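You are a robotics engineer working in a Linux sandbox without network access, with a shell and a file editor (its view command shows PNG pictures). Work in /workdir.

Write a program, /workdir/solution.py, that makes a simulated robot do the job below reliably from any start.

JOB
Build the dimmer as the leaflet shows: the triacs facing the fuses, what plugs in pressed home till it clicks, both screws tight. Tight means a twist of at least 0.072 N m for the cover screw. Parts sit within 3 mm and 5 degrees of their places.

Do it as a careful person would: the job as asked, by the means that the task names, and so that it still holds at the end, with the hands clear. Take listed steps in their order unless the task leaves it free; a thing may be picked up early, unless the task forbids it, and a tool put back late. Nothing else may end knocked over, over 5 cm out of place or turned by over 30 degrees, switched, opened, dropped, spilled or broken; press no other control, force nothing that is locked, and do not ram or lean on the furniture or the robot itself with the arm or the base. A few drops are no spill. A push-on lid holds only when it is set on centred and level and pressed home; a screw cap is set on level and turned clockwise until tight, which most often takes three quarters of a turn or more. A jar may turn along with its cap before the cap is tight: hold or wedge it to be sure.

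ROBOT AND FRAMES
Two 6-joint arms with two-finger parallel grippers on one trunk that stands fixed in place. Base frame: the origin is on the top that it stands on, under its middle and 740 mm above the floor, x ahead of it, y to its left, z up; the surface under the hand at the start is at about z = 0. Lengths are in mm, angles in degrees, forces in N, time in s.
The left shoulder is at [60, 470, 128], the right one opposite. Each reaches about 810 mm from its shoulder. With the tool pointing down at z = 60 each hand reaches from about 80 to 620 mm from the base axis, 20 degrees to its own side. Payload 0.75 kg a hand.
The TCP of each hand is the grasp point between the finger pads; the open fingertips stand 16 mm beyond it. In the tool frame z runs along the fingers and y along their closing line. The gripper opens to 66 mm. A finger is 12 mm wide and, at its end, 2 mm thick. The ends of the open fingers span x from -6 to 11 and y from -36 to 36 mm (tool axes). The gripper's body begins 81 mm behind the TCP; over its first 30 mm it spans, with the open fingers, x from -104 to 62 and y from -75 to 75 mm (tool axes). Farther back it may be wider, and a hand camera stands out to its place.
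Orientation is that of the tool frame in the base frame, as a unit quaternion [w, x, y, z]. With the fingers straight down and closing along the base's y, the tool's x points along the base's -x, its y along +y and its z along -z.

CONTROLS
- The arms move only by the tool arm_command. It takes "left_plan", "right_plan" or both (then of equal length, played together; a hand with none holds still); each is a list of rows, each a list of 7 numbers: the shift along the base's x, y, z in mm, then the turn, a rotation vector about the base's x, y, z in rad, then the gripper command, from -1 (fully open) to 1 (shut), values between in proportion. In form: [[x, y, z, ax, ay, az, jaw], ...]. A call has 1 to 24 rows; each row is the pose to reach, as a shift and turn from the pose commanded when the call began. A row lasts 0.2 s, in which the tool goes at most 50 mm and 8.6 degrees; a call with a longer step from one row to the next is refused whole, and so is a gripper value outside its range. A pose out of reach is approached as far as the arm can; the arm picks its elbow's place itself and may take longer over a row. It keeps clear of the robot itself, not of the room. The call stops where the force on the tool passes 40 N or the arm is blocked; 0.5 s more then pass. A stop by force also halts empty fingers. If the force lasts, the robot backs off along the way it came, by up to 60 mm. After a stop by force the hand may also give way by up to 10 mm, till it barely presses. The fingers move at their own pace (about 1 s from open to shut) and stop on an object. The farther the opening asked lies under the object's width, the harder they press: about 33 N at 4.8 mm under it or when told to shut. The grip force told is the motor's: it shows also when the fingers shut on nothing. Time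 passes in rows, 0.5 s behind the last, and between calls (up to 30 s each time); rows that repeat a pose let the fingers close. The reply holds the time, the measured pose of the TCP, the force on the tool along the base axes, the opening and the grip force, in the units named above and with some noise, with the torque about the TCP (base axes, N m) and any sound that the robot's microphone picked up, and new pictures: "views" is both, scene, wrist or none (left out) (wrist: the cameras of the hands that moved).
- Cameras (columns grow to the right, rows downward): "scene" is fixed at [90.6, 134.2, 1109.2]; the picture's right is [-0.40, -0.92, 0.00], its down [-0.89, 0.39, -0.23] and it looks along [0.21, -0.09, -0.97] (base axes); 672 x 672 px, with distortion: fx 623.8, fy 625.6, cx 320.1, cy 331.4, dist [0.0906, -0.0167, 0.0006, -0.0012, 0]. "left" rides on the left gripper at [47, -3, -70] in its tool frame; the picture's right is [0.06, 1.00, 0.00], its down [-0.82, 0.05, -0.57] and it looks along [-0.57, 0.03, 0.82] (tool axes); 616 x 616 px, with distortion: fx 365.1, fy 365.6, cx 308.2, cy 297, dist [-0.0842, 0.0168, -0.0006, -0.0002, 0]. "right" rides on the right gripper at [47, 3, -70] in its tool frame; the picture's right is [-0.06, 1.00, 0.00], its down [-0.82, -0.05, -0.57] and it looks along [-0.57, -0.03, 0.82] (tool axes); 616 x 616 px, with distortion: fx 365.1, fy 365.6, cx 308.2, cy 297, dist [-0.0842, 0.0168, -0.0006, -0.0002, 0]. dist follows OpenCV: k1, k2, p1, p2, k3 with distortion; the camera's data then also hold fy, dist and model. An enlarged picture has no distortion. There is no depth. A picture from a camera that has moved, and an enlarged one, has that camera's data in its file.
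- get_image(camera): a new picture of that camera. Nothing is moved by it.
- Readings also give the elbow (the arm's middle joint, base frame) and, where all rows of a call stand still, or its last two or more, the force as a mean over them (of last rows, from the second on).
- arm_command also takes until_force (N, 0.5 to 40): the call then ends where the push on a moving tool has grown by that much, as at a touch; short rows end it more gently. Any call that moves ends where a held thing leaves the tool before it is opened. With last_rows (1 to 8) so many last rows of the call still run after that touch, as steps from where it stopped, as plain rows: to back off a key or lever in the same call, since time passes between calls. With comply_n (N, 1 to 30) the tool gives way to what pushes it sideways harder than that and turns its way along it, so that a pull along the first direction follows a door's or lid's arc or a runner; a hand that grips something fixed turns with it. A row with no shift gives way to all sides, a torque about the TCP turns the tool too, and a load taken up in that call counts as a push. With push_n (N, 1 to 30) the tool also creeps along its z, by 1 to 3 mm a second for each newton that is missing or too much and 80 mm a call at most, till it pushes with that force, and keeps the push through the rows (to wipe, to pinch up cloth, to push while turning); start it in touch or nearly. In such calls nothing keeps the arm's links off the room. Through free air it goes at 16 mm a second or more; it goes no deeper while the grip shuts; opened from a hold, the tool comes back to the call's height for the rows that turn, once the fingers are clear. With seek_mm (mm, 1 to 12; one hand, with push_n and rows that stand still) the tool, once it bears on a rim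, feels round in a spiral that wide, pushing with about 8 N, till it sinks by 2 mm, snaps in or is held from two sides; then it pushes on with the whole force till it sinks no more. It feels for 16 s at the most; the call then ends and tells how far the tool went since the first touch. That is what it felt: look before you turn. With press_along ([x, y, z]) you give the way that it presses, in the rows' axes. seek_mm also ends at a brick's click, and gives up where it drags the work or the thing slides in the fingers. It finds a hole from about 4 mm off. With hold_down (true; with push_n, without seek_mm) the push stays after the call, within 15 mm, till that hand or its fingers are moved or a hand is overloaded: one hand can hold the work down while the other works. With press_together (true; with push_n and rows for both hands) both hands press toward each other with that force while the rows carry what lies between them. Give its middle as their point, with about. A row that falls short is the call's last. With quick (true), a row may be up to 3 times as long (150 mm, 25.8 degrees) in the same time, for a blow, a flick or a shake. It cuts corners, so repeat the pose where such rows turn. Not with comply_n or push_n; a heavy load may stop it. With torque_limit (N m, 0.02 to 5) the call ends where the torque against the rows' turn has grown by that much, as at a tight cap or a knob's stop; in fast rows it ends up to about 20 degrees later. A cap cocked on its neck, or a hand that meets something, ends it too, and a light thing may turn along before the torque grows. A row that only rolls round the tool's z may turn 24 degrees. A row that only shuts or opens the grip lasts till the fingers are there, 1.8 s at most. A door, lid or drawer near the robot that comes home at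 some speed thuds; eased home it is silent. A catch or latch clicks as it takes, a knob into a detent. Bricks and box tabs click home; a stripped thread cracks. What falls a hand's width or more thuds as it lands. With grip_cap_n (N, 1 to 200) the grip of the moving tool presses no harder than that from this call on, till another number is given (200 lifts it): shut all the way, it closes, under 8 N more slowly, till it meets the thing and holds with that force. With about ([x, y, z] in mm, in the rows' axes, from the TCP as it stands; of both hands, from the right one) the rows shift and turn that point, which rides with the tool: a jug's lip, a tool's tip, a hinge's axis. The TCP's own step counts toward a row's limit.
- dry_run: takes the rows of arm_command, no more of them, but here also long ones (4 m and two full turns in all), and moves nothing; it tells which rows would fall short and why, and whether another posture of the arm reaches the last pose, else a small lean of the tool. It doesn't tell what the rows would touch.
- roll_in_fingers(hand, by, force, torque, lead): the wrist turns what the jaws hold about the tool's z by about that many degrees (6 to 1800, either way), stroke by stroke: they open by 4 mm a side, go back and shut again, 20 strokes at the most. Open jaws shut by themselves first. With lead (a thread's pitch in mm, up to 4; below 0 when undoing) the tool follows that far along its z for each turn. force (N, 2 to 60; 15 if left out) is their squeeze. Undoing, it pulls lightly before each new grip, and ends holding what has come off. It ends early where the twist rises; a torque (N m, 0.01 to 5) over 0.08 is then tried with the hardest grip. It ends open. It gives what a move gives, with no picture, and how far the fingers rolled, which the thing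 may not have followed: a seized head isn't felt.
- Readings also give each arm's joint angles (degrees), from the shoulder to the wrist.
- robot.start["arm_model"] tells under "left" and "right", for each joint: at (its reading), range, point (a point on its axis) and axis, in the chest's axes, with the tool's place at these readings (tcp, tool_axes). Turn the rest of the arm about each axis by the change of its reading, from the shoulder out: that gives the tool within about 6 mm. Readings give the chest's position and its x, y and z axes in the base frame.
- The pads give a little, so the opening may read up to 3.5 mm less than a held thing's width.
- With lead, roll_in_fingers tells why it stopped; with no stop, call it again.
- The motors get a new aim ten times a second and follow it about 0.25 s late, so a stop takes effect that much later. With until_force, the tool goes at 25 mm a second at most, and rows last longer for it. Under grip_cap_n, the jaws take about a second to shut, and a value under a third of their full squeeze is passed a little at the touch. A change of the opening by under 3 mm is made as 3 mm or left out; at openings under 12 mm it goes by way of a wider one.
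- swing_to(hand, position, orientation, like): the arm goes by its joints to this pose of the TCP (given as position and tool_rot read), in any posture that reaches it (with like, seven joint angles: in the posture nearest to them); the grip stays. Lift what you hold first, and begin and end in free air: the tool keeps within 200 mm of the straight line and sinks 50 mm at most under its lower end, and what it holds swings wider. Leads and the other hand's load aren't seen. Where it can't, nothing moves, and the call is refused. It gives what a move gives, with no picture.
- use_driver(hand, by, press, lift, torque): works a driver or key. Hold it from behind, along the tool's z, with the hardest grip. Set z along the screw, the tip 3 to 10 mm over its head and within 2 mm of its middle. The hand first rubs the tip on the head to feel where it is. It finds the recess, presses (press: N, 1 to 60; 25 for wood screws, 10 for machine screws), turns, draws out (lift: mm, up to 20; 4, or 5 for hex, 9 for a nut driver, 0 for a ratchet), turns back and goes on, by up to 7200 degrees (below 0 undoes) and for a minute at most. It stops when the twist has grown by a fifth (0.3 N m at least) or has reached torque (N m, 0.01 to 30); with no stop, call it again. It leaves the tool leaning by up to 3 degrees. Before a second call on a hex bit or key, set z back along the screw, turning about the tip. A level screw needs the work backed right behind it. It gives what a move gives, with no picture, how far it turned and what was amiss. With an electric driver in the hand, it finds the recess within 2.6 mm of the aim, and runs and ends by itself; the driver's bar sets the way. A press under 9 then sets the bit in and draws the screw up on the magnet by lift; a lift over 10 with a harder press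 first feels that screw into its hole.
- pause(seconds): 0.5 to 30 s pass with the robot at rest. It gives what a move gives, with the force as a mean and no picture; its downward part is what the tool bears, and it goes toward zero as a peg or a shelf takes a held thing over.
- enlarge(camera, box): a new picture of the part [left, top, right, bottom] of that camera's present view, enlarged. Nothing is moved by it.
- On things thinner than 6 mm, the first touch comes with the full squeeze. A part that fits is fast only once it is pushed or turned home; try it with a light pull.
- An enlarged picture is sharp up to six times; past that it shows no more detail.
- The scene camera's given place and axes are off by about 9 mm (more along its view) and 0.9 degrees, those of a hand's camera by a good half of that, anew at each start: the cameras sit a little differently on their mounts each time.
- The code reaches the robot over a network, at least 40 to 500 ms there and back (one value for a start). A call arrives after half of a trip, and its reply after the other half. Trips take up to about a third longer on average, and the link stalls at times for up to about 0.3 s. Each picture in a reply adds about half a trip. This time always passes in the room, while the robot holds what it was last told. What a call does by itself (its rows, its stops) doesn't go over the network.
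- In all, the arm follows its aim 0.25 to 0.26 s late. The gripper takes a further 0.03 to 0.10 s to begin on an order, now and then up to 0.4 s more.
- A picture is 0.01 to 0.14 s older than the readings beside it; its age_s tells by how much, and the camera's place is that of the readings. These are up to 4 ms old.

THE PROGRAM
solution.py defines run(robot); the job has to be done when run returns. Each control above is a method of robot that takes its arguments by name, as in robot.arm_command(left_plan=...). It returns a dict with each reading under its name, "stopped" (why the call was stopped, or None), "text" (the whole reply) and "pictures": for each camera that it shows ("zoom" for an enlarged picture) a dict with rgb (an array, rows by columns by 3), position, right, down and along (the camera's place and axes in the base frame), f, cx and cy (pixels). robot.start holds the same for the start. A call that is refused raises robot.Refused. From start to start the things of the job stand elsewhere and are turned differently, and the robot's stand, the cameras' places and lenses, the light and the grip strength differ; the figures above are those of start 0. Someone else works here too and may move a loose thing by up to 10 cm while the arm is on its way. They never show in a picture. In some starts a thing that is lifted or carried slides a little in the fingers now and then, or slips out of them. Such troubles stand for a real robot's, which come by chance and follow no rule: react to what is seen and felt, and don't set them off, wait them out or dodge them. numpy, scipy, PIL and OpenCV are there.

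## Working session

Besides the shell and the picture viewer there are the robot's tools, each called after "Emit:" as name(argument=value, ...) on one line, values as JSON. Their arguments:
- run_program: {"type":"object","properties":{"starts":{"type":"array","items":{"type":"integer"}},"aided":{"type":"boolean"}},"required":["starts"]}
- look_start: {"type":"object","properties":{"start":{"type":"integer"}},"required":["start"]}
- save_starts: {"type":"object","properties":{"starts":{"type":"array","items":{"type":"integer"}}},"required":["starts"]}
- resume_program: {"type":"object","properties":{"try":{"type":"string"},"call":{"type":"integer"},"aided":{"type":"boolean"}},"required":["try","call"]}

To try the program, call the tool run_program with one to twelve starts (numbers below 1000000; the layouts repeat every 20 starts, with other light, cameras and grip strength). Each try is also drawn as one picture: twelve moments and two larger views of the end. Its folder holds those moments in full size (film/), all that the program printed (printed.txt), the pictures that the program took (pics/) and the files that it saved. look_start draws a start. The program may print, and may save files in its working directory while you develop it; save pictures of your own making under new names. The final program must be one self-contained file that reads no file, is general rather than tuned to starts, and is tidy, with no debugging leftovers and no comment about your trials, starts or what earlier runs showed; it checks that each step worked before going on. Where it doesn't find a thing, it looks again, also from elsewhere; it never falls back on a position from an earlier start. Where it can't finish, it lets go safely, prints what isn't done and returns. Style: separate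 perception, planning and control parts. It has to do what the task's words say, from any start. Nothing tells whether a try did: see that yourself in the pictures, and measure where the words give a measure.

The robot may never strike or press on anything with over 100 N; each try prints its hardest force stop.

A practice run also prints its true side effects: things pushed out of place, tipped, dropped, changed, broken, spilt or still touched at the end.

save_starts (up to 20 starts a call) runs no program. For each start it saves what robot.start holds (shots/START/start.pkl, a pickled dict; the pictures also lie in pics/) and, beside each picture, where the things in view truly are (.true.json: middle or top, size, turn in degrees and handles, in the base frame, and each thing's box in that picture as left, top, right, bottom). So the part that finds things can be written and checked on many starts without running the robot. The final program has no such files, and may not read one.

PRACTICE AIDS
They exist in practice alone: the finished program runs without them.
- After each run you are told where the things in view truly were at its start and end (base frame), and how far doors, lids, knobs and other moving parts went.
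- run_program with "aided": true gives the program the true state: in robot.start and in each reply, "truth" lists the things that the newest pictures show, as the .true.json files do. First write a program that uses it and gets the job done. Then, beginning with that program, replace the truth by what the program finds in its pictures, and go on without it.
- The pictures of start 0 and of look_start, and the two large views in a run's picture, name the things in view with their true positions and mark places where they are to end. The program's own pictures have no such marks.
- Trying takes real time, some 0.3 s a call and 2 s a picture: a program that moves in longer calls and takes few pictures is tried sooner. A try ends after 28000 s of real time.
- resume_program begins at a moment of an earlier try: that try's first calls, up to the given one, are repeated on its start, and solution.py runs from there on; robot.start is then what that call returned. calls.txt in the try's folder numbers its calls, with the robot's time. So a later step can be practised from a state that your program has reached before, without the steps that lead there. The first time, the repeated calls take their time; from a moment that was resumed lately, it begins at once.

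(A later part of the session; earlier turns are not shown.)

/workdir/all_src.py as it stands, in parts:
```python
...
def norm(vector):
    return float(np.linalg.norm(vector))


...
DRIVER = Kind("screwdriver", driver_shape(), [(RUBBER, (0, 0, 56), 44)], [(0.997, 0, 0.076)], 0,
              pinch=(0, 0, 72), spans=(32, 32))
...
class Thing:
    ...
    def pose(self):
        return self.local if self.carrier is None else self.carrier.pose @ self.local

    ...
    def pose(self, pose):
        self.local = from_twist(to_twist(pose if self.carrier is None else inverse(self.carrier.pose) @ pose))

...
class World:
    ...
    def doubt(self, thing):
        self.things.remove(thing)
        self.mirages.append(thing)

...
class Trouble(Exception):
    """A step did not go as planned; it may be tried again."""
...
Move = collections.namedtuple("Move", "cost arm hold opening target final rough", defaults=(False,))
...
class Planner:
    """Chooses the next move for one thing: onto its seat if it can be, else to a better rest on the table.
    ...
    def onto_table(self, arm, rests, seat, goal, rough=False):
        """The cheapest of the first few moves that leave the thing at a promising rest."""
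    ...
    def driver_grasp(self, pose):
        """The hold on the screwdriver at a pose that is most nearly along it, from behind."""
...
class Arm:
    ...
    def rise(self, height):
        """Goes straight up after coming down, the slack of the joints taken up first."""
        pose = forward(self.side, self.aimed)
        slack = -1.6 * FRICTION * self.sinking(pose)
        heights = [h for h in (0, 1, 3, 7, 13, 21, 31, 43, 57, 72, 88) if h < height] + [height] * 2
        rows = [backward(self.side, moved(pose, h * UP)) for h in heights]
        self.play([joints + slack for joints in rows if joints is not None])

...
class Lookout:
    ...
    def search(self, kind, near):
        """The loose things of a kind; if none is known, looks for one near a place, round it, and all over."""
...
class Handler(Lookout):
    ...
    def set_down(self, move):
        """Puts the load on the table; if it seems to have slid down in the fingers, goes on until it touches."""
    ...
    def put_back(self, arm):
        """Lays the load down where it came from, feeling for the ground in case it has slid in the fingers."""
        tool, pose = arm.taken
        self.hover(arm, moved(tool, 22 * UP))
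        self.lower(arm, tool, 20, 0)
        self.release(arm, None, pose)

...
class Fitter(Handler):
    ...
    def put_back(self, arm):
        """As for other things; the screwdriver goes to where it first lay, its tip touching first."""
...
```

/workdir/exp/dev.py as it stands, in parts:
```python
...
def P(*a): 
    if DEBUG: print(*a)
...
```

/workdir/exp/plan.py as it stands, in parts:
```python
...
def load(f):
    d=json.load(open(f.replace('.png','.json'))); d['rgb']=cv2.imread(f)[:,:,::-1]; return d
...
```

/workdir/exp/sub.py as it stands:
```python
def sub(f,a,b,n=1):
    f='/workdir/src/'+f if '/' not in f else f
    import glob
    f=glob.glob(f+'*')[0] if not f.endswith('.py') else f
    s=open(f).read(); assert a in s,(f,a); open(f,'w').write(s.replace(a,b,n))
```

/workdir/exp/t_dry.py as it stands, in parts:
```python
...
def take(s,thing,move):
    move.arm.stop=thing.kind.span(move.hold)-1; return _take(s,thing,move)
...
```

View /tmp/a.png

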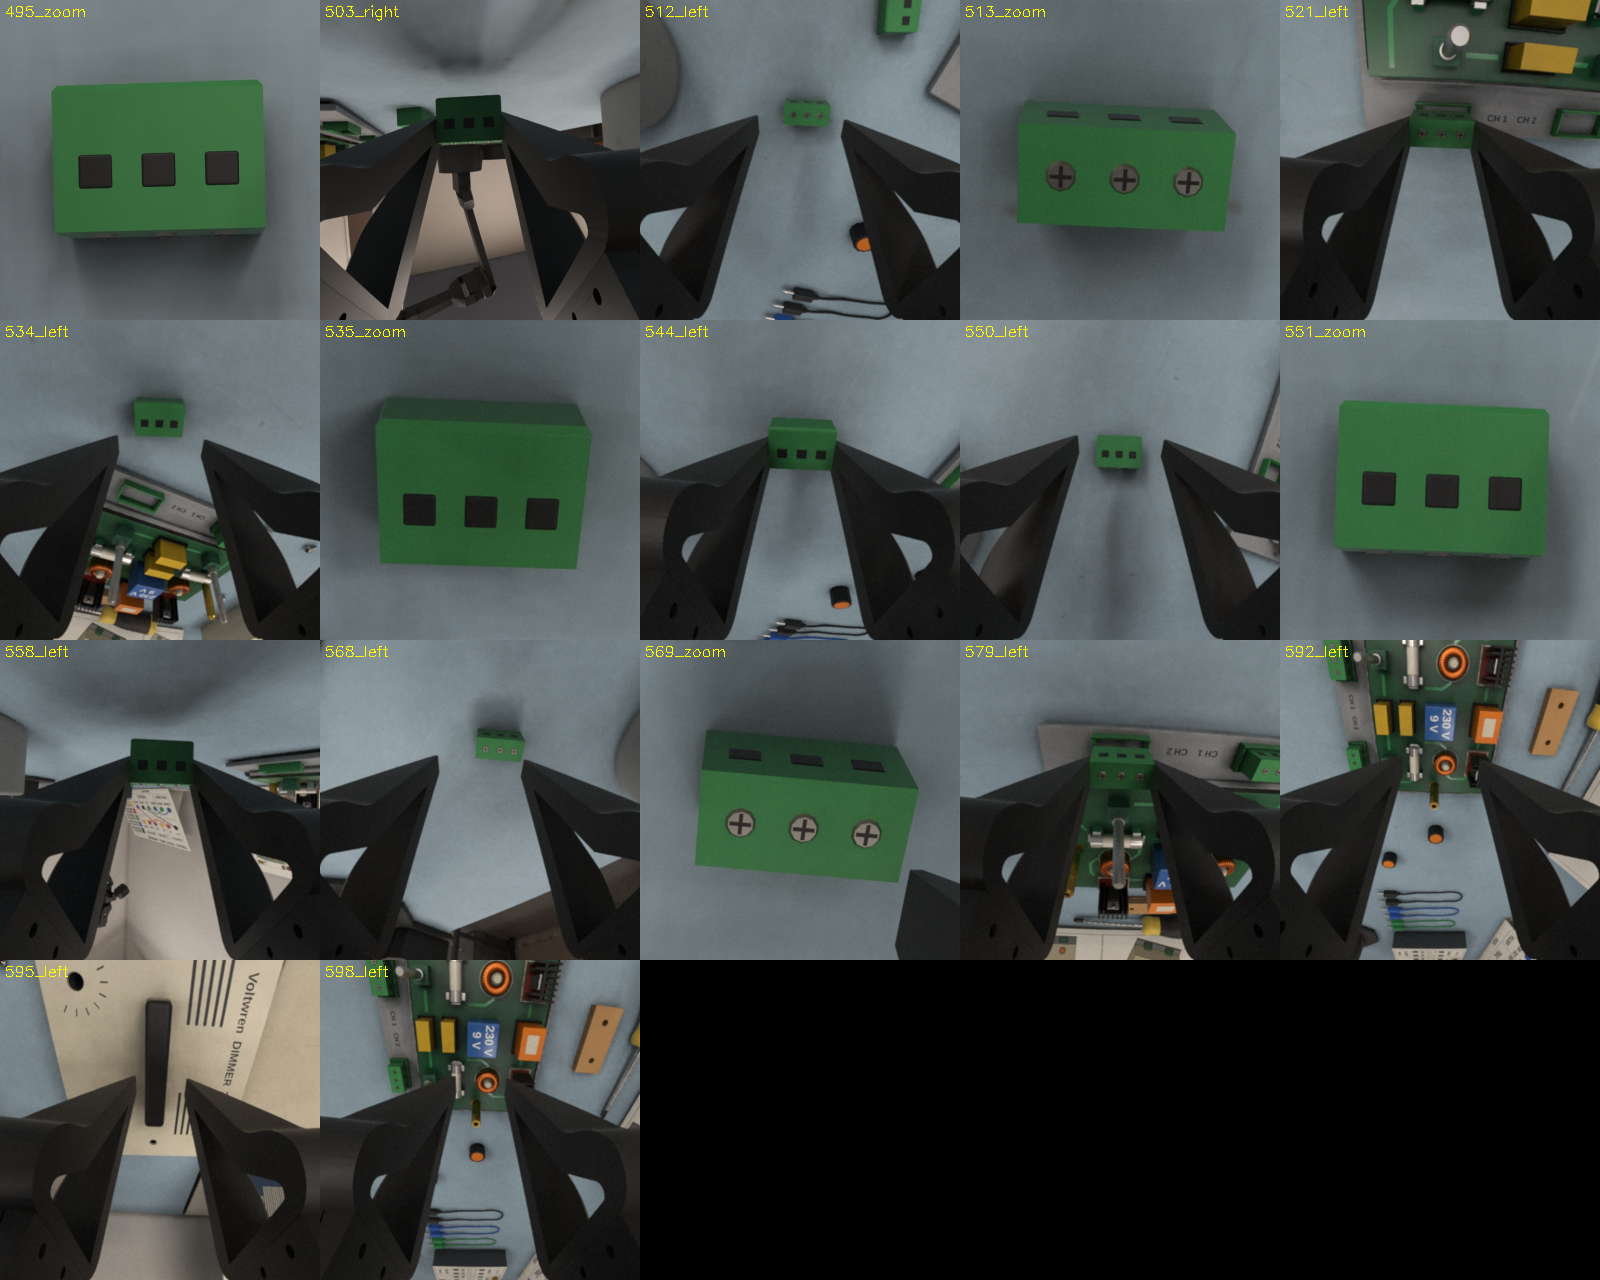

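```bash
cd /workdir && cat > /tmp/z.py <<'EOF'
import cv2,numpy as np,glob
p='/workdir/runs/062_start416/'
a=cv2.imread(p+'pics/579_left.png')[150:290,476:616]
b=cv2.imread(p+'pics/592_left.png')[0:140,30:170]
c=cv2.imread(p+'film/11_2198s.png'); print(c.shape); s=c.shape[0]/400
c=c[int(165*s):int(235*s),int(125*s):int(195*s)]
cv2.imwrite('/tmp/a.png',np.hstack([np.clip(cv2.resize(x,(520,520),interpolation=cv2.INTER_CUBIC)*1.5,0,255).astype(np.uint8) for x in (a,b,c)]))
EOF
./py /tmp/z.py
```

```text
(400, 640, 3)
```

View /tmp/a.png

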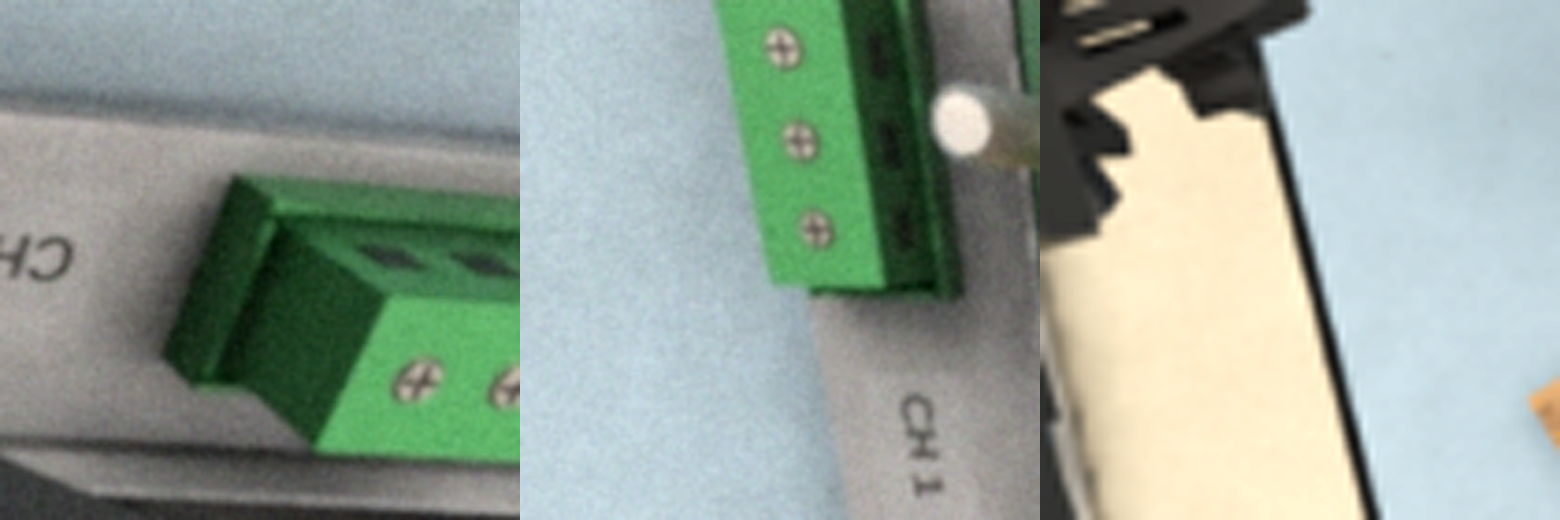

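```bash
cd /workdir; grep -v "arm_command$\|dry_run$\|enlarge$" runs/062_start408/calls.txt | head; cat > exp/t_inner.py <<'EOF'
import sys,glob,json,cv2,numpy as np
# last hand-camera view of the open board before the cover goes on
bases={401:(370,215),402:(370,165),405:(370,215),407:(320,165),408:(363,220),409:(370,215),411:(320,165),412:(370,215),413:(370,215),414:(370,215),416:(320,165),419:(320,165)}
if len(sys.argv)>2: bases=eval(sys.argv[2])
ims=[]
for s,b in bases.items():
    best=None
    for f in sorted(glob.glob(f'/workdir/runs/{sys.argv[1]}_start{s}/pics/*_left.json'),key=lambda f:int(f.split('/')[-1].split('_')[0])):
        j=json.load(open(f)); d=np.array([*b,35.])-np.array(j['position']); z=d@np.array(j['along'])
        if z<120: continue
        u=j['cx']+j['f']*(d@np.array(j['right']))/z; v=j['cy']+j['f']*(d@np.array(j['down']))/z
        if not(150<u<466 and 40<v<330 and z<330 and -d[2]>0.75*np.linalg.norm(d)): continue
        im=cv2.imread(f[:-4]+'png'); r=int(365*105/z); c=cv2.getRectSubPix(im,(2*r,2*r),(u,v)); h=cv2.cvtColor(c,cv2.COLOR_BGR2HSV)
        green=((h[...,0]>50)&(h[...,0]<90)&(h[...,1]>90)).mean(); blue=((h[...,0]>100)&(h[...,0]<120)&(h[...,1]>140)&(h[...,2]>60)).mean()
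        if green>0.12 and blue>0.008: best=(f,c)
    c=cv2.resize(best[1],(420,420),interpolation=cv2.INTER_CUBIC); cv2.putText(c,f"{s} {best[0].split('/')[-1][:-10]}",(4,16),0,0.6,(0,255,255),2); ims.append(c)
while len(ims)%4: ims.append(0*ims[0])
cv2.imwrite('/tmp/a.png',np.vstack([np.hstack(ims[i:i+4]) for i in range(0,len(ims),4)]))
EOF
./py exp/t_inner.py 062
```

```text
1 2.1 s swing_to
3 4.0 s get_imageTraceback (most recent call last):
  File "/workdir/exp/t_inner.py", line 16, in <module>
    c=cv2.resize(best[1],(420,420),interpolation=cv2.INTER_CUBIC); cv2.putText(c,f"{s} {best[0].split('/')[-1][:-10]}",(4,16),0,0.6,(0,255,255),2); ims.append(c)
                 ~~~~^^^
TypeError: 'NoneType' object is not subscriptable
```

View /tmp/a.png

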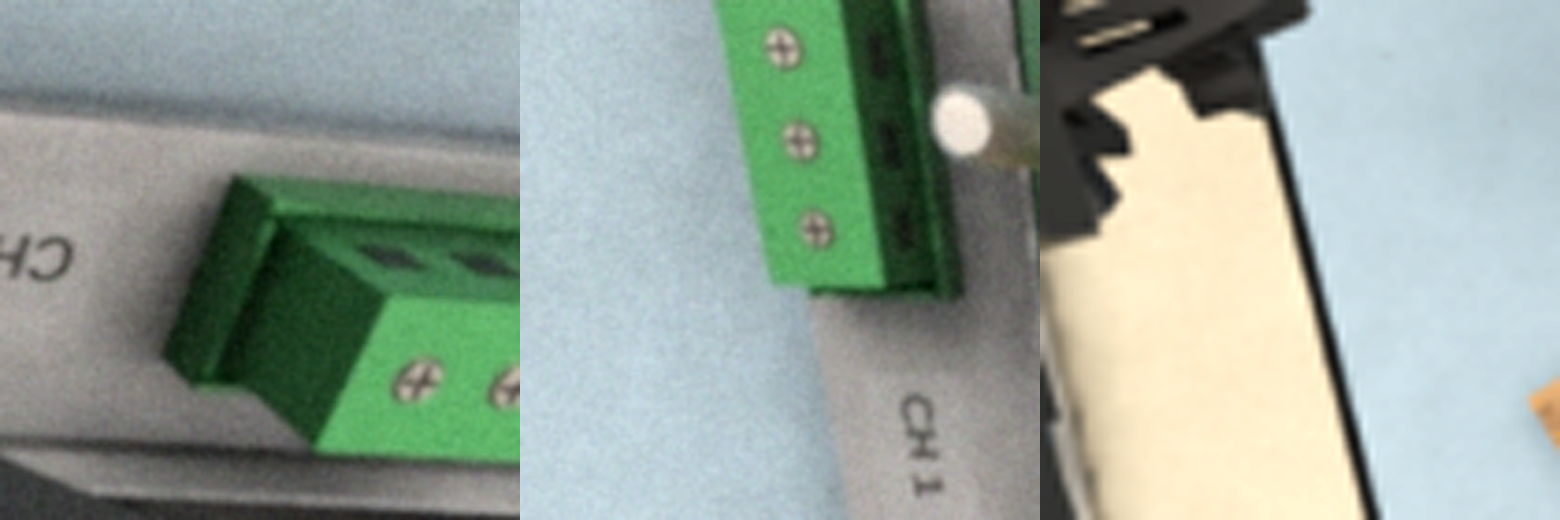

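```bash
cd /workdir && cat src/j_arm.py src/k_looking.py; cat exp/harness.py exp/go.py
```

```text
# ======================================================================================
# Control, part 1: one arm with its gripper and hand camera
# ======================================================================================

FRICTION = np.array([0.2, 0.72, 0.42, 0.3, 0.2, 0.25])
STIFFNESS = np.array([75.0, 300.0, 300.0, 95.0, 125.0, 40.0])


def shortfall(reply):
    """The last row that a reply says is out of reach (0 for none), and by how many mm."""
    found = re.search(r"(?:fall short|as the arm can): row ([\d, ]+)(?:.*?short by ([\d.]+) mm)?", reply["text"])
    return (max(map(int, re.findall(r"\d+", found[1]))), float(found[2] or "inf")) if found else (0, 0.0)


class Arm:
    """Works in true joint angles and poses: the readings, corrected by the calibration.

    FRICTION (degrees) is how far each joint trails its command, STIFFNESS (N m per rad) how it yields to load.
    `command` is the pose last sent to the robot; it lies ahead of the joint angles aimed at by `lead`.
    """

    def __init__(self, robot, side):
        self.robot, self.side = robot, side
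        self.jaw, self.heard, self.partner = -1.0, "", None
        self.load, self.taken = None, None
        self.bias, self.lead, self.gains = np.zeros(3), np.zeros(6), np.ones(3)
        self.at_limit, self.barred = False, []
        self.note(robot.start)
        self.command = turned(self.read, aligning(self.read[:3, 2], -UP), self.read[:3, 3])
        self.calibration = Calibration(side, inverse(self.read) @ View(robot.start["pictures"][side]).pose)

    @property
    def offsets(self):
        return self.calibration.offsets

    def fixtures(self):
        """The parts of the robot that this arm keeps off: the camera's post, both feet and the other arm, parked."""
        solids = [rod(26, 0, 1000, BLACK), rod(POST_FOOT, 0, 26, BLACK)]
        for x, y, _ in SHOULDERS.values():
            solids += [rod(ARM_FOOT, 0, 80, BLACK, x, y), rod(62, 0, 200, BLACK, x, y)]
        other = [SHOULDERS[self.partner.side], forward(self.partner.side, PARKED)[:3, 3]]
        return solids + [Solid(np.vstack([rod(110, 0, 1000, BLACK, x, y).points for x, y, _ in other]))]

    def reach(self, pose):
        """Joint angles for a pose of the tool, or None if they aren't well within the arm's range."""
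        joints = backward(self.side, pose)
        return joints if joints is not None and allowed(joints - self.offsets) else None

    def is_barred(self, pose):
        """Whether the arm has fallen short at or over a pose."""
        return any(norm((pose - other)[:2, 3]) < 10 and gap(pose, other)[1] < 7 for other in self.barred)

    def clear_of_post(self, joints):
        """Whether the forearm keeps off the scene camera's post."""
        _, elbow, wrist, _ = links(self.side, joints)
        return np.linalg.norm(np.linspace(elbow[:2, 3], wrist[:2, 3], 12), axis=1).min() > 75

    def far_from_body(self, joints, probe):
        """Whether the hand, going by the readings as the robot does, keeps well off the post and the arm's own foot."""
        points = apply(forward(self.side, joints - self.offsets), probe.points)
        from_shoulder = np.linalg.norm((points - SHOULDERS[self.side])[:, :2], axis=1)
        return (np.linalg.norm(points[:, :2], axis=1).min() > 60
                and (from_shoulder > np.where(points[:, 2] < 80, 120, 80)).all())

    def rehearse(self, joints):
        """Asks the robot whether it would come down onto some joint angles."""
        pose = forward(self.side, joints)
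        lead_in = np.linspace(self.aimed, self.solve(moved(pose, 40 * UP)), 12)
        descent = [self.solve(moved(pose, height * UP)) + 1.3 * FRICTION * self.sinking(pose) for height in (32, 16, 0)]
        return shortfall(self.send(self.robot.dry_run, [*lead_in, *descent]))[0] <= len(lead_in)

    def note(self, reply):
        w, x, y, z = reply[self.side + "_tool_rot"]
        self.read = frame(Rotation.from_quat([x, y, z, w]).as_matrix(), reply[self.side + "_position"] + self.bias)
        self.opening, self.reply = reply[self.side + "_opening"], reply
        self.force = np.array(reply.get(self.side + "_mean force", reply[self.side + "_wrist_force"]))
        self.heard += reply["text"]

    def heard_click(self):
        """Whether something has snapped in, and not popped out again."""
        return max(self.heard.rfind("snap"), self.heard.rfind("click")) > self.heard.rfind("pop")

    @property
    def joints(self):
        return backward(self.side, self.read) + self.offsets

    @property
    def pose(self):
        return forward(self.side, self.joints)

    @property
    def camera(self):
        return self.calibration.camera(self.joints - self.offsets)

    def command_for(self, joints):
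        return forward(self.side, joints - self.offsets + self.lead)

    def send(self, call, rows, **options):
        """Gives joint angles to a call of the robot, as rows relative to the present command."""
        plan = [np.r_[(pose - self.command)[:3, 3], to_twist(pose @ inverse(self.command))[3:], self.jaw].tolist()
                for pose in map(self.command_for, rows)]
        try:
            return call(**{self.side + "_plan": plan}, **options)
        except self.robot.Refused as refusal:
            raise Trouble(f"a move was refused: {refusal}") from refusal

    def play(self, rows, **options):
        """Runs through joint angles, one set a row."""
        for part in np.array_split(np.array(rows), math.ceil(len(rows) / 20)):
            self.note(self.send(self.robot.arm_command, part, **options))
            self.command = self.command_for(part[-1])
            row, distance = shortfall(self.reply)
            self.at_limit = row == len(part)
            if self.reply["stopped"] or distance > (7 if self.at_limit else 14) or gap(self.command, self.read)[0] > 45:
                self.barred += [] if self.reply["stopped"] else [forward(self.side, rows[-1])]
                self.command, self.lead = self.read, np.zeros(6)
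                raise Trouble(self.reply["stopped"] or "the arm fell short")

    @property
    def aimed(self):
        return backward(self.side, self.command) + self.offsets - self.lead

    def paced(self, waypoints, speed=1.0):
        """Rows along straight legs in joint space, each eased in and out."""
        rows = []
        for a, b in zip(waypoints, waypoints[1:]):
            poses = [forward(self.side, a + (b - a) * share) for share in np.linspace(0, 1, 9)]
            steps = np.array([gap(p, q) for p, q in zip(poses, poses[1:])]) / (42.0, 7.6)
            length = max(8 * steps.max(), np.abs(b - a).max() / 10.0) / speed
            if length > 0.02:
                pace = np.ones(math.ceil(length + 1))
                pace[[0, -1]] = 0.5
                rows += [a + (b - a) * share for share in np.cumsum(pace) / pace.sum()]
        return rows

    def travel(self, waypoints, speed=1.0):
        rows = self.paced([self.aimed, *waypoints], speed)
        if rows:
            self.play(rows)

    def swing(self, joints):
        """Lets the robot move the joints itself, which brings even a stretched arm into the elbow-up posture."""
        pose, like = self.command_for(joints), np.insert(joints - self.offsets, 2, 0.0)
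        x, y, z, w = Rotation.from_matrix(pose[:3, :3]).as_quat().tolist()
        with contextlib.suppress(self.robot.Refused):
            self.note(self.robot.swing_to(hand=self.side, position=pose[:3, 3].tolist(), orientation=[w, x, y, z],
                                          like=like.tolist()))
            self.command = self.read if self.reply["stopped"] else pose
        self.travel([joints])

    def solve(self, pose):
        joints = backward(self.side, pose)
        if joints is None:
            raise Trouble("out of reach")
        return joints

    def sinking(self, pose):
        """The way each joint turns as the tool goes down through a pose."""
        return np.clip((self.solve(moved(pose, -UP)) - self.solve(pose)) / 0.004, -1.0, 1.0)

    def run_up(self, pose):
        """Joint angles a little over a pose, from which every joint has a good way to turn as the tool comes down."""
        return self.solve(moved(pose, 7 * UP)) - 2.6 * FRICTION * np.sign(self.sinking(pose) + 0.5)

    def approach(self, pose, tolerance=None, via=(), point=(0, 0, 0)):
        """Comes down slowly onto a pose, with the slack of every joint taken up on the same side.

        So approached, the arm trails its command by a repeatable amount, which each pass takes into the lead.
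        """
        start, goal = self.run_up(pose), self.solve(pose)
        ramp = [start + (goal - start) * share for share in (0.0, 0.2, 0.42, 0.62, 0.8, 0.92, 0.98, 1.0)]
        for gain in (1.0,) if tolerance is None else (0.6, 0.5, 0.4, 0.3):
            self.play(self.paced([self.aimed, *via, start]) + ramp)
            miss = apply(self.pose, point) - apply(pose, point)
            if self.at_limit:
                break
            self.lead, via = self.lead + (gain if norm(miss) < 2.0 else 1.0) * (goal - self.joints), ()
            P('    app', miss, self.joints - goal, self.lead) #dev
            if tolerance is None or norm(miss * (1, 1, 0.4)) < tolerance:
                break

    def glide(self, pose, step=3.0):
        """Goes straight to a pose at a given number of mm a row."""
        start = forward(self.side, self.aimed)
        distance, angle = gap(start, pose)
        count = math.ceil(max(distance / step, angle / 4.0)) + 1
        shares = np.minimum(np.arange(1, count + 1) / (count - 0.6), 1.0)
        self.play([self.solve(blend(start, pose, share)) for share in shares])

    def rise(self, height):
        """Goes straight up after coming down, the slack of the joints taken up first."""
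        pose = forward(self.side, self.aimed)
        slack = -1.6 * FRICTION * self.sinking(pose)
        heights = [h for h in (0, 1, 3, 7, 13, 21, 31, 43, 57, 72, 88) if h < height] + [height] * 2
        rows = [backward(self.side, moved(pose, h * UP)) for h in heights]
        self.play([joints + slack for joints in rows if joints is not None])

    def press(self, pose, force):
        """Leans on whatever holds the tool at a pose, straight down with a force in N."""
        joints = self.solve(pose)
        lever = jacobian(self.side, joints)[2] * math.degrees(1e-3)
        start, goal = self.aimed, joints - np.degrees(force * lever / STIFFNESS)
        self.play([start + (goal - start) * share for share in (0.25, 0.5, 0.75, 1.0, 1.0, 1.0)])

    def roll(self, degrees, axis, step=22.0):
        """Turns the tool about the z axis of a pose that is given in its own frame."""
        start, count = forward(self.side, self.aimed) @ axis, math.ceil(abs(degrees) / step)
        self.play([self.solve(start @ rot_z(degrees * k / count) @ inverse(axis)) for k in range(1, count + 1)])

    def twist(self, degrees, axis, torque):
        """Rolls in small steps until something holds against a torque in N m; says whether it did."""
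        felt = 0.0
        while degrees > 0 and felt < torque:
            step = 8.0 if felt < torque / 3 else 3.0
            self.roll(step, axis, 4.0)
            degrees, felt = degrees - step, self.reply[self.side + "_moment"][2]
            P('    twist', degrees, felt, self.force, apply(self.pose, axis[:3, 3])) #dev
        return felt >= torque

    def unwind(self, axis):
        """Rolls back until nothing holds against the roll any more."""
        for _ in range(8):
            if self.reply[self.side + "_moment"][2] > 0.02:
                self.roll(-2.5, axis)
                P('    unwind', self.reply[self.side + "_moment"][2]) #dev

    def set_opening(self, opening):
        """Chooses the opening that the fingers take during the next move."""
        self.jaw = float(np.clip(1 - 2 * opening / WIDEST, -1.0, 1.0))

    @property
    def wanted_opening(self):
        return (1 - self.jaw) * WIDEST / 2

    def grip(self, opening):
        self.set_opening(opening)
        self.play([self.aimed] * 2)

    def view(self, picture):
        view = View(picture, self.gains)
        self.read = view.pose @ inverse(self.calibration.told)
        view.pose, view.fingers = self.camera, [(finger_shape(self.opening), self.pose)]
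        return view

    def look(self):
        """A picture at rest; it also tells how the readings differ from the place that is stated for the camera."""
        self.play([self.aimed], views="wrist")
        read, view = self.read, self.view(self.reply["pictures"][self.side])
        self.bias = self.bias + self.read[:3, 3] - read[:3, 3]
        return view

    def look_closely(self, view, point, radius):
        """An enlarged picture of the surroundings of a point, which must show in the present view."""
        half = float(np.clip(radius * view.scale(point), view.size[0] / 12, view.size[0] / 2 - 1))
        x, y = map(float, np.clip(view.project(point), half, view.size - half))
        reply = self.robot.enlarge(camera=self.side, box=[x - half, y - half, x + half, y + half])
        return self.view(reply["pictures"]["zoom"])


# ======================================================================================
# Control, part 2: looking about
# ======================================================================================

ROUGHLY = spread(15, 4)


class Lookout:
    """Moves the hand cameras about to calibrate the arms and to keep the world up to date."""

    def __init__(self, robot):
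        self.robot, self.world = robot, World()
        self.left, self.right = Arm(robot, "left"), Arm(robot, "right")
        self.left.partner, self.right.partner = self.right, self.left

    def way(self, arm, joints):
        """Waypoints that take the hand, with whatever it holds, to some joint angles."""
        probe = Probe(max(arm.opening, arm.wanted_opening), arm.load)
        return route(arm, Terrain(self.world, arm, arm.load), probe, arm.aimed, joints)

    def park(self, arm):
        if np.abs(arm.aimed - PARKED).max() > 6:
            arm.travel(self.way(arm, PARKED))

    def look_from(self, arm, joints):
        arm.travel(self.way(arm, joints))
        if arm.load is None:
            arm.set_opening(WIDEST)
        return arm.look()

    def look_at(self, arm, point, distance, sight=-UP):
        """A view of a point, from as near a line of sight as is handy."""
        options = viewpoints(arm, Terrain(self.world, arm, arm.load), point, distance)
        if not options:
            raise Trouble("no place to look from")
        return self.look_from(arm, min(options, key=lambda option: angle_between(option[1], sight)
                                       + 0.12 * np.abs(option[0] - arm.aimed).max())[0])

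    def find_base(self):
        """Finds the base roughly: by the scene camera, the left arm swung out of its way, or else by a hand camera."""
        self.right.swing(PARKED)
        best = (0.0, None)
        for camera, swing in zip(3 * ["scene"] + 3 * ["left"], (10, 80, -35, -45, -25, -60)):
            if best[0] < (0.72 if camera == "scene" else 0.55):
                self.left.travel([PARKED + (swing, 0, 0, 0, 0, 0)])
                picture = self.robot.get_image(camera=camera)["pictures"][camera]
                view = balanced(View(picture, colour_gains([picture["rgb"]])))
                best = max([best, *detect([(view, [])], BASE)], key=lambda pair: pair[0])
        if best[0] < 0.5:
            raise Trouble("the base is not to be seen")
        return Thing(BASE, best[1])

    def calibrate(self, arm, thing, count):
        """Looks at a thing in postures as unlike as can be, to learn where the arm truly is."""
        calibration, used, pictures = arm.calibration, [], []
        terrain, options = Terrain(self.world, arm), []
        for distance in (255, 320, 380):
            if len(options) < 30:
                options += [(joints, angle_between(sight, -UP)) for joints, sight
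                            in viewpoints(arm, terrain, thing.pose[:3, 3], distance) if sight[2] < -0.62]
        for _ in range(2 * count):
            if len(calibration.sightings) >= count or len(used) >= len(options):
                break
            used.append(max(options, key=lambda option: min((norm((option[0] - other) * (1, 1, 1, 1, 1, 0.45))
                                                             for other in used), default=0.0) - 0.6 * option[1])[0])
            view = self.look_from(arm, used[-1])
            pictures.append(view.rgb)
            if calibration.fingers is None and calibration.see_fingers(view, arm.pose, arm.opening):
                view.pose = arm.camera
            others = self.world.scene(view, thing)
            if calibration.sightings:
                fit = track(view, thing.kind, thing.pose, others, 16, 8, ROUGHLY, 4)
            else:
                fit = track_either(view, thing.kind, thing.pose, others, 64, 8, ROUGHLY, 16)
            for reach in (6, 4):
                fit = fit_edges(view, thing.kind.solids, fit.pose, ROUGHLY, others, reach)
            if fit.quality > 0.45 and calibration.fingers is not None:
                calibration.see(arm.joints - arm.offsets, view, thing, fit)
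        if len(calibration.sightings) < 3:
            raise Trouble(f"the {arm.side} arm can't make out the {thing.kind.name}")
        arm.gains = arm.gains * colour_gains(pictures)
        P('GAINS', arm.side, arm.gains) #dev

    def views_of(self, places):
        """Balanced views of places on the table, as far as the left hand can get them."""
        views = []
        for x, y in places:
            with contextlib.suppress(Trouble):
                views.append(balanced(self.look_at(self.left, np.array([x, y, 0.0]), 280)))
        return views

    def sweep(self, offset=0.0):
        """Views that cover the work area."""
        columns = np.array([170.0, 330.0, 490.0]) - offset / 2
        return self.views_of((x, y) for row, y in enumerate(np.arange(480 - offset, -200, -190))
                             for x in columns[::(-1) ** row])

    def search(self, kind, near):
        """The loose things of a kind; if none is known, looks for one near a place, round it, and all over."""
        ring = [near[:2] + 90 * rot_z(angle)[:2, 0] for angle in (45, 135, 225, 315)]
        for look in (lambda: self.views_of([near[:2]]), lambda: self.views_of(ring),
                     self.sweep, lambda: self.sweep(95)):
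            if not self.world.loose(kind):
                self.world.take_stock(look())
        if not self.world.loose(kind):
            self.world.mirages.clear()
            raise Trouble(f"the {kind.name} is not to be found")
        return self.world.loose(kind)

# ---- dev harness ----
import pickle,time,traceback,os,sys,io,json
np.set_printoptions(precision=2,suppress=True,linewidth=170)
_log=open('log.txt','w')
CFG=__CFG__
_clock=[0.0,0,0]; _T0=time.time()
def P(*a): print('[%d|%.0f]'%(_clock[1],_clock[0]),*a,file=_log,flush=True)
def tw(T):
    t=to_twist(T); return np.r_[t[:3],np.degrees(t[3:])]
def pack(v):
    return dict(rgb=cv2.imencode('.png',v.rgb)[1],focal=v.focal,centre=v.centre,dist=v.dist,pose=v.pose,fingers=[(f[1],2*abs(f[0][0].points[0,1])) for f in v.fingers])
KINDS={k.name:k for k in STOCK}
_shapes={id(k.solids):k.name for k in STOCK}
def SHOW(tag,view,kind,pose,others):
    os.makedirs('show',exist_ok=True); _clock[2]+=1
    pickle.dump(dict(view=pack(view),kind=kind.name,pose=pose,others=[(_shapes[id(s)],p) for s,p in others if id(s) in _shapes]),open('show/%04d_%03d_%s.pkl'%(_clock[1],_clock[2],tag),'wb'))
class Spy:
    def __init__(s,robot): s._r=robot; s.start=robot.start; s.Refused=robot.Refused
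    def __getattr__(s,name):
        def call(**kw):
            if _clock[1]>CFG.get('calls',4500) or time.time()-_T0>60*CFG.get("minutes",42): raise RuntimeError('watchdog')
            _clock[1]+=1; r=getattr(s._r,name)(**kw); _clock[0]=r.get('clock',_clock[0])
            extra=[l for l in r['text'].split('\n') if l and not l.startswith(('left_','right_','clock','chest','left joints allow','right joints allow'))]
            if extra and name not in('get_image','enlarge'): P(name,'|'.join(extra)[:400])
            return r
        return call
class _Pk(pickle.Pickler):
    def persistent_id(s,o):
        if isinstance(o,Kind): return ('kind',o.name)
        if isinstance(o,Spy): return ('robot',)
        if isinstance(o,type) and o.__name__ in globals() and globals()[o.__name__] is o and o.__name__ not in('Rotation',): return ('class',o.__name__)
def save_state(B):
    for a in (B.left,B.right): a.reply={k:v for k,v in a.reply.items() if k!='pictures'}; a.heard=a.heard[-200:]
    _Pk(open('ck_%d.pkl'%_clock[1],'wb'),2).dump(B); P('CHECKPOINT',_clock[1])
def load_state(f,robot):
    class U(pickle.Unpickler):
        def persistent_load(s,p): return KINDS[p[1]] if p[0]=='kind' else robot if p[0]=='robot' else globals()[p[1]]
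    _clock[1]=int(f.split('ck_')[1][:-4]); B=U(open(f,'rb')).load()
    new=leaflet()
    for a in (B.left,B.right): a.__dict__.setdefault('lead',np.zeros(6)); a.__dict__.setdefault('command',a.__dict__.get('aim')); a.__dict__.setdefault('taken',None); a.__dict__.setdefault('bias',np.zeros(3)); a.__dict__.setdefault('gains',np.ones(3)); a.__dict__.setdefault('barred',[]); a.__dict__.setdefault('at_limit',False)
    for k in ('mirages','tried'): B.world.__dict__.setdefault(k,[])
    B.__dict__.setdefault('handled',None)
    for a,b in zip(new,B.seats): a.thing=b.thing; a.height=getattr(b,'height',STANDING)
    B.seats=new
    return B
def begin(robot):
    robot=Spy(robot); cfg=CFG
    if cfg.get('ck'): return load_state('/workdir/runs/'+cfg['ck'],robot),cfg
    return Builder(robot),cfg
import resource
_steps,_attempt=Builder.steps,Builder.attempt
def steps(self): return [(f'{i} {s[0]}',*s[1:]) for i,s in enumerate(_steps(self)) if not CFG.get('seats') or i in CFG['seats']]
def attempt(self,words,*a):
    P('STEP',words,'real %.0f cpu %.0f'%(time.time()-_T0,time.process_time())); r=_attempt(self,words,*a)
    if r: save_state(self)
    return r
Builder.steps,Builder.attempt=steps,attempt
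def run(robot):
    try: begin(robot)[0].build()
    except Exception: P(traceback.format_exc())
    P('END rss',resource.getrusage(0).ru_maxrss//1024,'cpu',round(time.process_time()),'real',round(time.time()-_T0))
```

```bash
cd /workdir && cp -r src bak/src_062 && cat > exp/ch65.py <<'EOF'
from sub import sub
sub('i_', '''        """Whether the left arm could go on from a rest: onto the seat, or by tipping the thing a quarter turn."""
''', '''        """Whether the left arm could go on from a rest: onto the seat, or by tipping the thing a quarter turn."""
        if self.kind is DRIVER:
            return self.driver_grasp(pose) is not None
''')
sub('i_', '''        """The hold on the screwdriver at a pose that is most nearly along it, from behind."""
        arm = self.arms[0]
        holds = [(cost + 150 * hold[2, 2], hold, opening)
                 for cost, hold, opening in self.holds(arm, pose, 55, self.thing) if hold[2, 2] < -0.2]
        if not holds:
            raise Trouble("no way to take the screwdriver")
        cost, hold, opening = min(holds, key=lambda entry: entry[0])
        return Move(cost, arm, hold, opening, pose, False)
''', '''        """The hold on the screwdriver at a pose that is most nearly along it, from behind; None if there is none."""
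        arm = self.arms[0]
        moves = [Move(cost + 150 * hold[2, 2], arm, hold, opening, pose, False)
                 for cost, hold, opening in self.holds(arm, pose, 55, self.thing) if hold[2, 2] < FROM_BEHIND]
        return min(moves, key=lambda move: move.cost, default=None)
''')
sub('i_', '''LEANS = (0,''', '''FROM_BEHIND = -0.2  # the screwdriver's handle points at least this much along the fingers toward the wrist
LEANS = (0,''')
sub('m_', '''    def take_driver(self, near):
        """Picks the screwdriver up and turns it to lie along the fingers."""
        arm = self.left
        for _ in range(3):
            self.handled = driver = self.search(DRIVER, near)[0]
            if self.take(driver, Planner(self.world, (arm,), driver, True).driver_grasp(driver.pose)):
                break
        else:
            raise Trouble("the screwdriver does not lie still")
        if self.driver_home is None:
''', '''    def grip_driver(self, near):
        """Grips the screwdriver from behind; where there is no room for that, first lays it somewhere else."""
        arm = self.left
        for _ in range(6):
            self.handled = driver = self.search(DRIVER, near)[0]
            planner = Planner(self.world, (arm,), driver, True)
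            if move := planner.driver_grasp(driver.pose):
                if self.take(driver, move):
                    return driver
            elif move := planner.onto_table(arm, DRIVER.rests, None, None):
                P('MOVE driver', driver.pose[:3, 3], driver.pose[:3, 2], move.hold[:3, 2], move.target[:3, 3], move.target[:3, 2]) #dev
                if self.take(driver, move):
                    arm.rise(20)
                    self.set_down(move)
            else:
                self.world.doubt(driver)
                break
        raise Trouble("there is no way to take the screwdriver")

    def take_driver(self, near):
        """Picks the screwdriver up and turns it to lie along the fingers."""
        arm, driver = self.left, self.grip_driver(near)
        if self.driver_home is None:
''')
sub('m_', '''        if arm.load.kind is not DRIVER:
            return super().put_back(arm)
        move = Planner(self.world, (arm,), arm.load, True).driver_grasp(self.driver_home)
''', '''        if arm.load.kind is not DRIVER or arm.load.local[2, 2] > FROM_BEHIND or self.driver_home is None:
            return super().put_back(arm)
        move = Planner(self.world, (arm,), arm.load, True).driver_grasp(self.driver_home)
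        if move is None:
            raise Trouble("no room to lay the screwdriver down")
''')
EOF
./py exp/ch65.py; sed -n 1,60p exp/t_dry.py; cat exp/dev.py | head -40; ls runs/061_start300/ck_*; grep -E "STEP 18|measure screwdriver|swivelled" runs/061_start300/log.txt
sed -i 's/^    c=cv2.resize(best\[1\]/    if best is None: print("none",s); continue\n    c=cv2.resize(best[1]/; s/green>0.12 and blue>0.008/green>0.07 and blue>0.004/; s/40<v<330/20<v<380/' exp/t_inner.py; ./py exp/t_inner.py 062
```

```text
# kinematic dry run of the whole job from a survey checkpoint:  t_dry.py SEEDS run...
from dev import *
import dev,time,traceback
def first_ck(run):
    ck=sorted(glob.glob(glob.glob(f'/workdir/runs/{run}')[0]+'/ck_*.pkl'),key=lambda f:int(f.split('ck_')[1][:-4]))
    return ck[0].split('runs/')[1]
rng=np.random.default_rng(0)
def play(a,rows,**k):
    prev=a.command
    for r in rows:
        p=forward(a.side,r-a.offsets); d,an=gap(prev,p); z=angle_between(prev[:3,2],p[:3,2])
        if d>50 or (an>8.6 and not(z<0.5 and an<24)): print('   LONG ROW',round(d),round(an,1),round(z,1),traceback.extract_stack()[-2].name)
        q=r-a.offsets
        if (q<(-175,-104,20,-175,-105,-175)).any() or (q>(175,70,178,175,126,175)).any(): print('   LIMIT',q,traceback.extract_stack()[-2].name)
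        prev=p
    a.command=a.read=p; a.rows=getattr(a,'rows',0)+len(rows)
    a.opening=max(a.wanted_opening,getattr(a,'stop',0))
    a.reply={'left_moment':[0,0,0.0],'left_grasp_force':0,'right_grasp_force':0}
Arm.play=play; Arm.look=lambda a:None; Arm.look_closely=lambda *a:None; Arm.twist=lambda a,d,ax,t:(a.roll(d/2,ax,4.0),True)[1]; Arm.heard_click=lambda a:True
def measure(s,v,t): return t.pose
Handler.measure=measure; Handler.measure_load=lambda *a:None; Handler.measure_carrier=lambda s,v,c,*a:c.pose
Handler.tell_twins=lambda *a:True; Handler.check_seated=lambda *a:None
dev.balanced=lambda v:v; World.take_stock=lambda *a,**k:None
def calibrate(s,arm,thing,count):
    arm.calibration.sightings=[0]*3; arm.calibration.offsets=rng.normal(0,1,6)*OFFSET_SPREAD*0.7; s.look_at(arm,thing.pose[:3,3],320)
Lookout.calibrate=calibrate
_take=Handler.take
def take(s,thing,move):
    move.arm.stop=thing.kind.span(move.hold)-1; return _take(s,thing,move)
Handler.take=take
_rd=Fitter.run_down
def rd(s,seat): s.left.stop=8; _rd(s,seat); s.left.stop=0
Fitter.run_down=rd
def see(s,seat):
    s.look_at(s.left,(s.world.topmost().pose@seat.pose)[:3,3],140); return None if seat.thing is None else 1.0
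Fitter.see_screw=see
_route=dev.route; FAILS=[]
def route_(arm,terrain,probe,start,goal):
    t=time.time()
    try: r=_route(arm,terrain,probe,start,goal)
    except Trouble:
        print('   NO WAY',arm.side,arm.load and arm.load.kind.name,[f.name for f in traceback.extract_stack()[-5:-2]],start,goal,forward(arm.side,start)[:3,3],forward(arm.side,goal)[:3,3])
        return [goal]
    if time.time()-t>2: print('   slow route %.1f'%(time.time()-t))
    return r
dev.route=route_
def shake(B):
    W=B.world
    for th in rng.permutation(np.array(W.things,object)):
        if th.kind in (BASE,HOLDER,BLOCK,FUSE) or rng.random()<0.4: continue
        T=Terrain(W,B.left,th)
        for k in range(30):
            p=moved(turned(th.pose,rot_z(rng.uniform(-1,1)*(20 if th.kind.radius>50 else 180)),th.pose[:3,3]),(*rng.uniform(-70,70,2),0))
            if T.under(apply(p,th.kind.skin),3).max()<0.5: th.pose=p; break
def dry(run,seed):
    global rng
    rng=np.random.default_rng(seed); B=loadck(first_ck(run))
    if seed: shake(B)
    n=[0]; _ch=B.choose
    def choose(*a):
import sys,json,glob,pickle,os
def _load(names=None):
    src=''.join(open(f).read() for f in sorted(glob.glob('/workdir/src/[a-y]_*.py')))
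    exec(compile(src,'/workdir/all_src.py','exec'),globals())
    open('/workdir/all_src.py','w').write(src)
_load()
DEBUG=False
np.set_printoptions(precision=2,suppress=True,linewidth=170)
def loadpic(f):
    d=json.load(open(f.replace('.png','.json'))); d['rgb']=cv2.imread(f)[:,:,::-1].copy(); return d
def overlay(view,items,others=(),scale=1,gain=1.3,match=True):
    im=cv2.resize(np.clip(view.rgb[:,:,::-1]*float(gain),0,255).astype(np.uint8),None,fx=scale,fy=scale,interpolation=cv2.INTER_CUBIC)
    for k,(s,p) in enumerate(items):
        o=Outline(view,s,p,list(others)+[it for j,it in enumerate(items) if j!=k],spacing=4,limit=2500)
        if not len(o.points): continue
        px,n,off,found=o.match(view,p,2.0)
        for u,f,d in zip(px,found,off):
            cv2.circle(im,(int(((u[0]+.5)*scale-.5)*16),int(((u[1]+.5)*scale-.5)*16)),14,(0,255,0) if f and abs(d)<1.2 else (255,0,255),-1,cv2.LINE_AA,4)
    return im
def tile(ims,out,cols=3,size=None):
    s=size or max(i.shape[0] for i in ims)
    ims=[cv2.resize(i,(s,s),interpolation=cv2.INTER_AREA) if i.shape[:2]!=(s,s) else i for i in ims]
    while len(ims)%cols: ims.append(np.zeros_like(ims[0]))
    cv2.imwrite(out,np.vstack([np.hstack(ims[i:i+cols]) for i in range(0,len(ims),cols)]))
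def qm(q): return Rotation.from_quat([q[1],q[2],q[3],q[0]]).as_matrix()
def tw(T):
    t=to_twist(T); return np.r_[t[:3],np.degrees(t[3:])]
def loadplan(f):
    d=pickle.load(open(f,'rb')); v=View.__new__(View); v.rgb=cv2.imdecode(d['rgb'],1); v.focal,v.centre,v.pose,v.dist,v._tones=d['focal'],d['centre'],d['pose'],np.zeros(5),{}; v.size=np.array(v.rgb.shape[1::-1]); return v
def grid(ims,out,cols,scale=1):
    ims=[cv2.resize(i,None,fx=scale,fy=scale,interpolation=cv2.INTER_AREA) for i in ims]
    while len(ims)%cols: ims.append(np.zeros_like(ims[0]))
    cv2.imwrite(out,np.vstack([np.hstack(ims[i:i+cols]) for i in range(0,len(ims),cols)]))
def truth(s): return json.load(open(f'/workdir/shots/{s%20}/pics/000_scene.true.json'))['things']
def unpack(d):
    v=View.__new__(View); v.rgb=cv2.imdecode(d['rgb'],1); v.focal,v.centre,v.pose,v.dist,v._tones=d['focal'],d['centre'],d['pose'],d['dist'],{}
    v.size=np.array(v.rgb.shape[1::-1]); v.fingers=[(finger_shape(o),p) for p,o in d['fingers']]; return v
class FakeRobot:
    def __init__(s,n): s.start=pickle.load(open(f'/workdir/shots/{n%20}/start.pkl','rb'))
def fake(n):
runs/061_start300/ck_106.pkl
runs/061_start300/ck_123.pkl
runs/061_start300/ck_141.pkl
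runs/061_start300/ck_175.pkl
runs/061_start300/ck_226.pkl
runs/061_start300/ck_280.pkl
runs/061_start300/ck_335.pkl
runs/061_start300/ck_372.pkl
runs/061_start300/ck_408.pkl
runs/061_start300/ck_459.pkl
runs/061_start300/ck_47.pkl
runs/061_start300/ck_487.pkl
runs/061_start300/ck_528.pkl
runs/061_start300/ck_570.pkl
runs/061_start300/ck_631.pkl
runs/061_start300/ck_697.pkl
runs/061_start300/ck_727.pkl
runs/061_start300/ck_738.pkl
runs/061_start300/ck_74.pkl
runs/061_start300/ck_745.pkl
runs/061_start300/ck_765.pkl
runs/061_start300/ck_783.pkl
runs/061_start300/ck_90.pkl
[697|1538] STEP 18 tighten the screw real 1389 cpu 84
[700|1546]   measure screwdriver 0.6 152 0.85 [-0.5   0.    0.04] [-0.17  2.13 -0.09]
[707|1567]   swivelled [ 0.05 -1.4   3.18] [0.  0.9 3.8] 31.3
[741|1632]   swivelled [1.32 0.78 3.22] [0.5 0.2 4.5] 31.0
```

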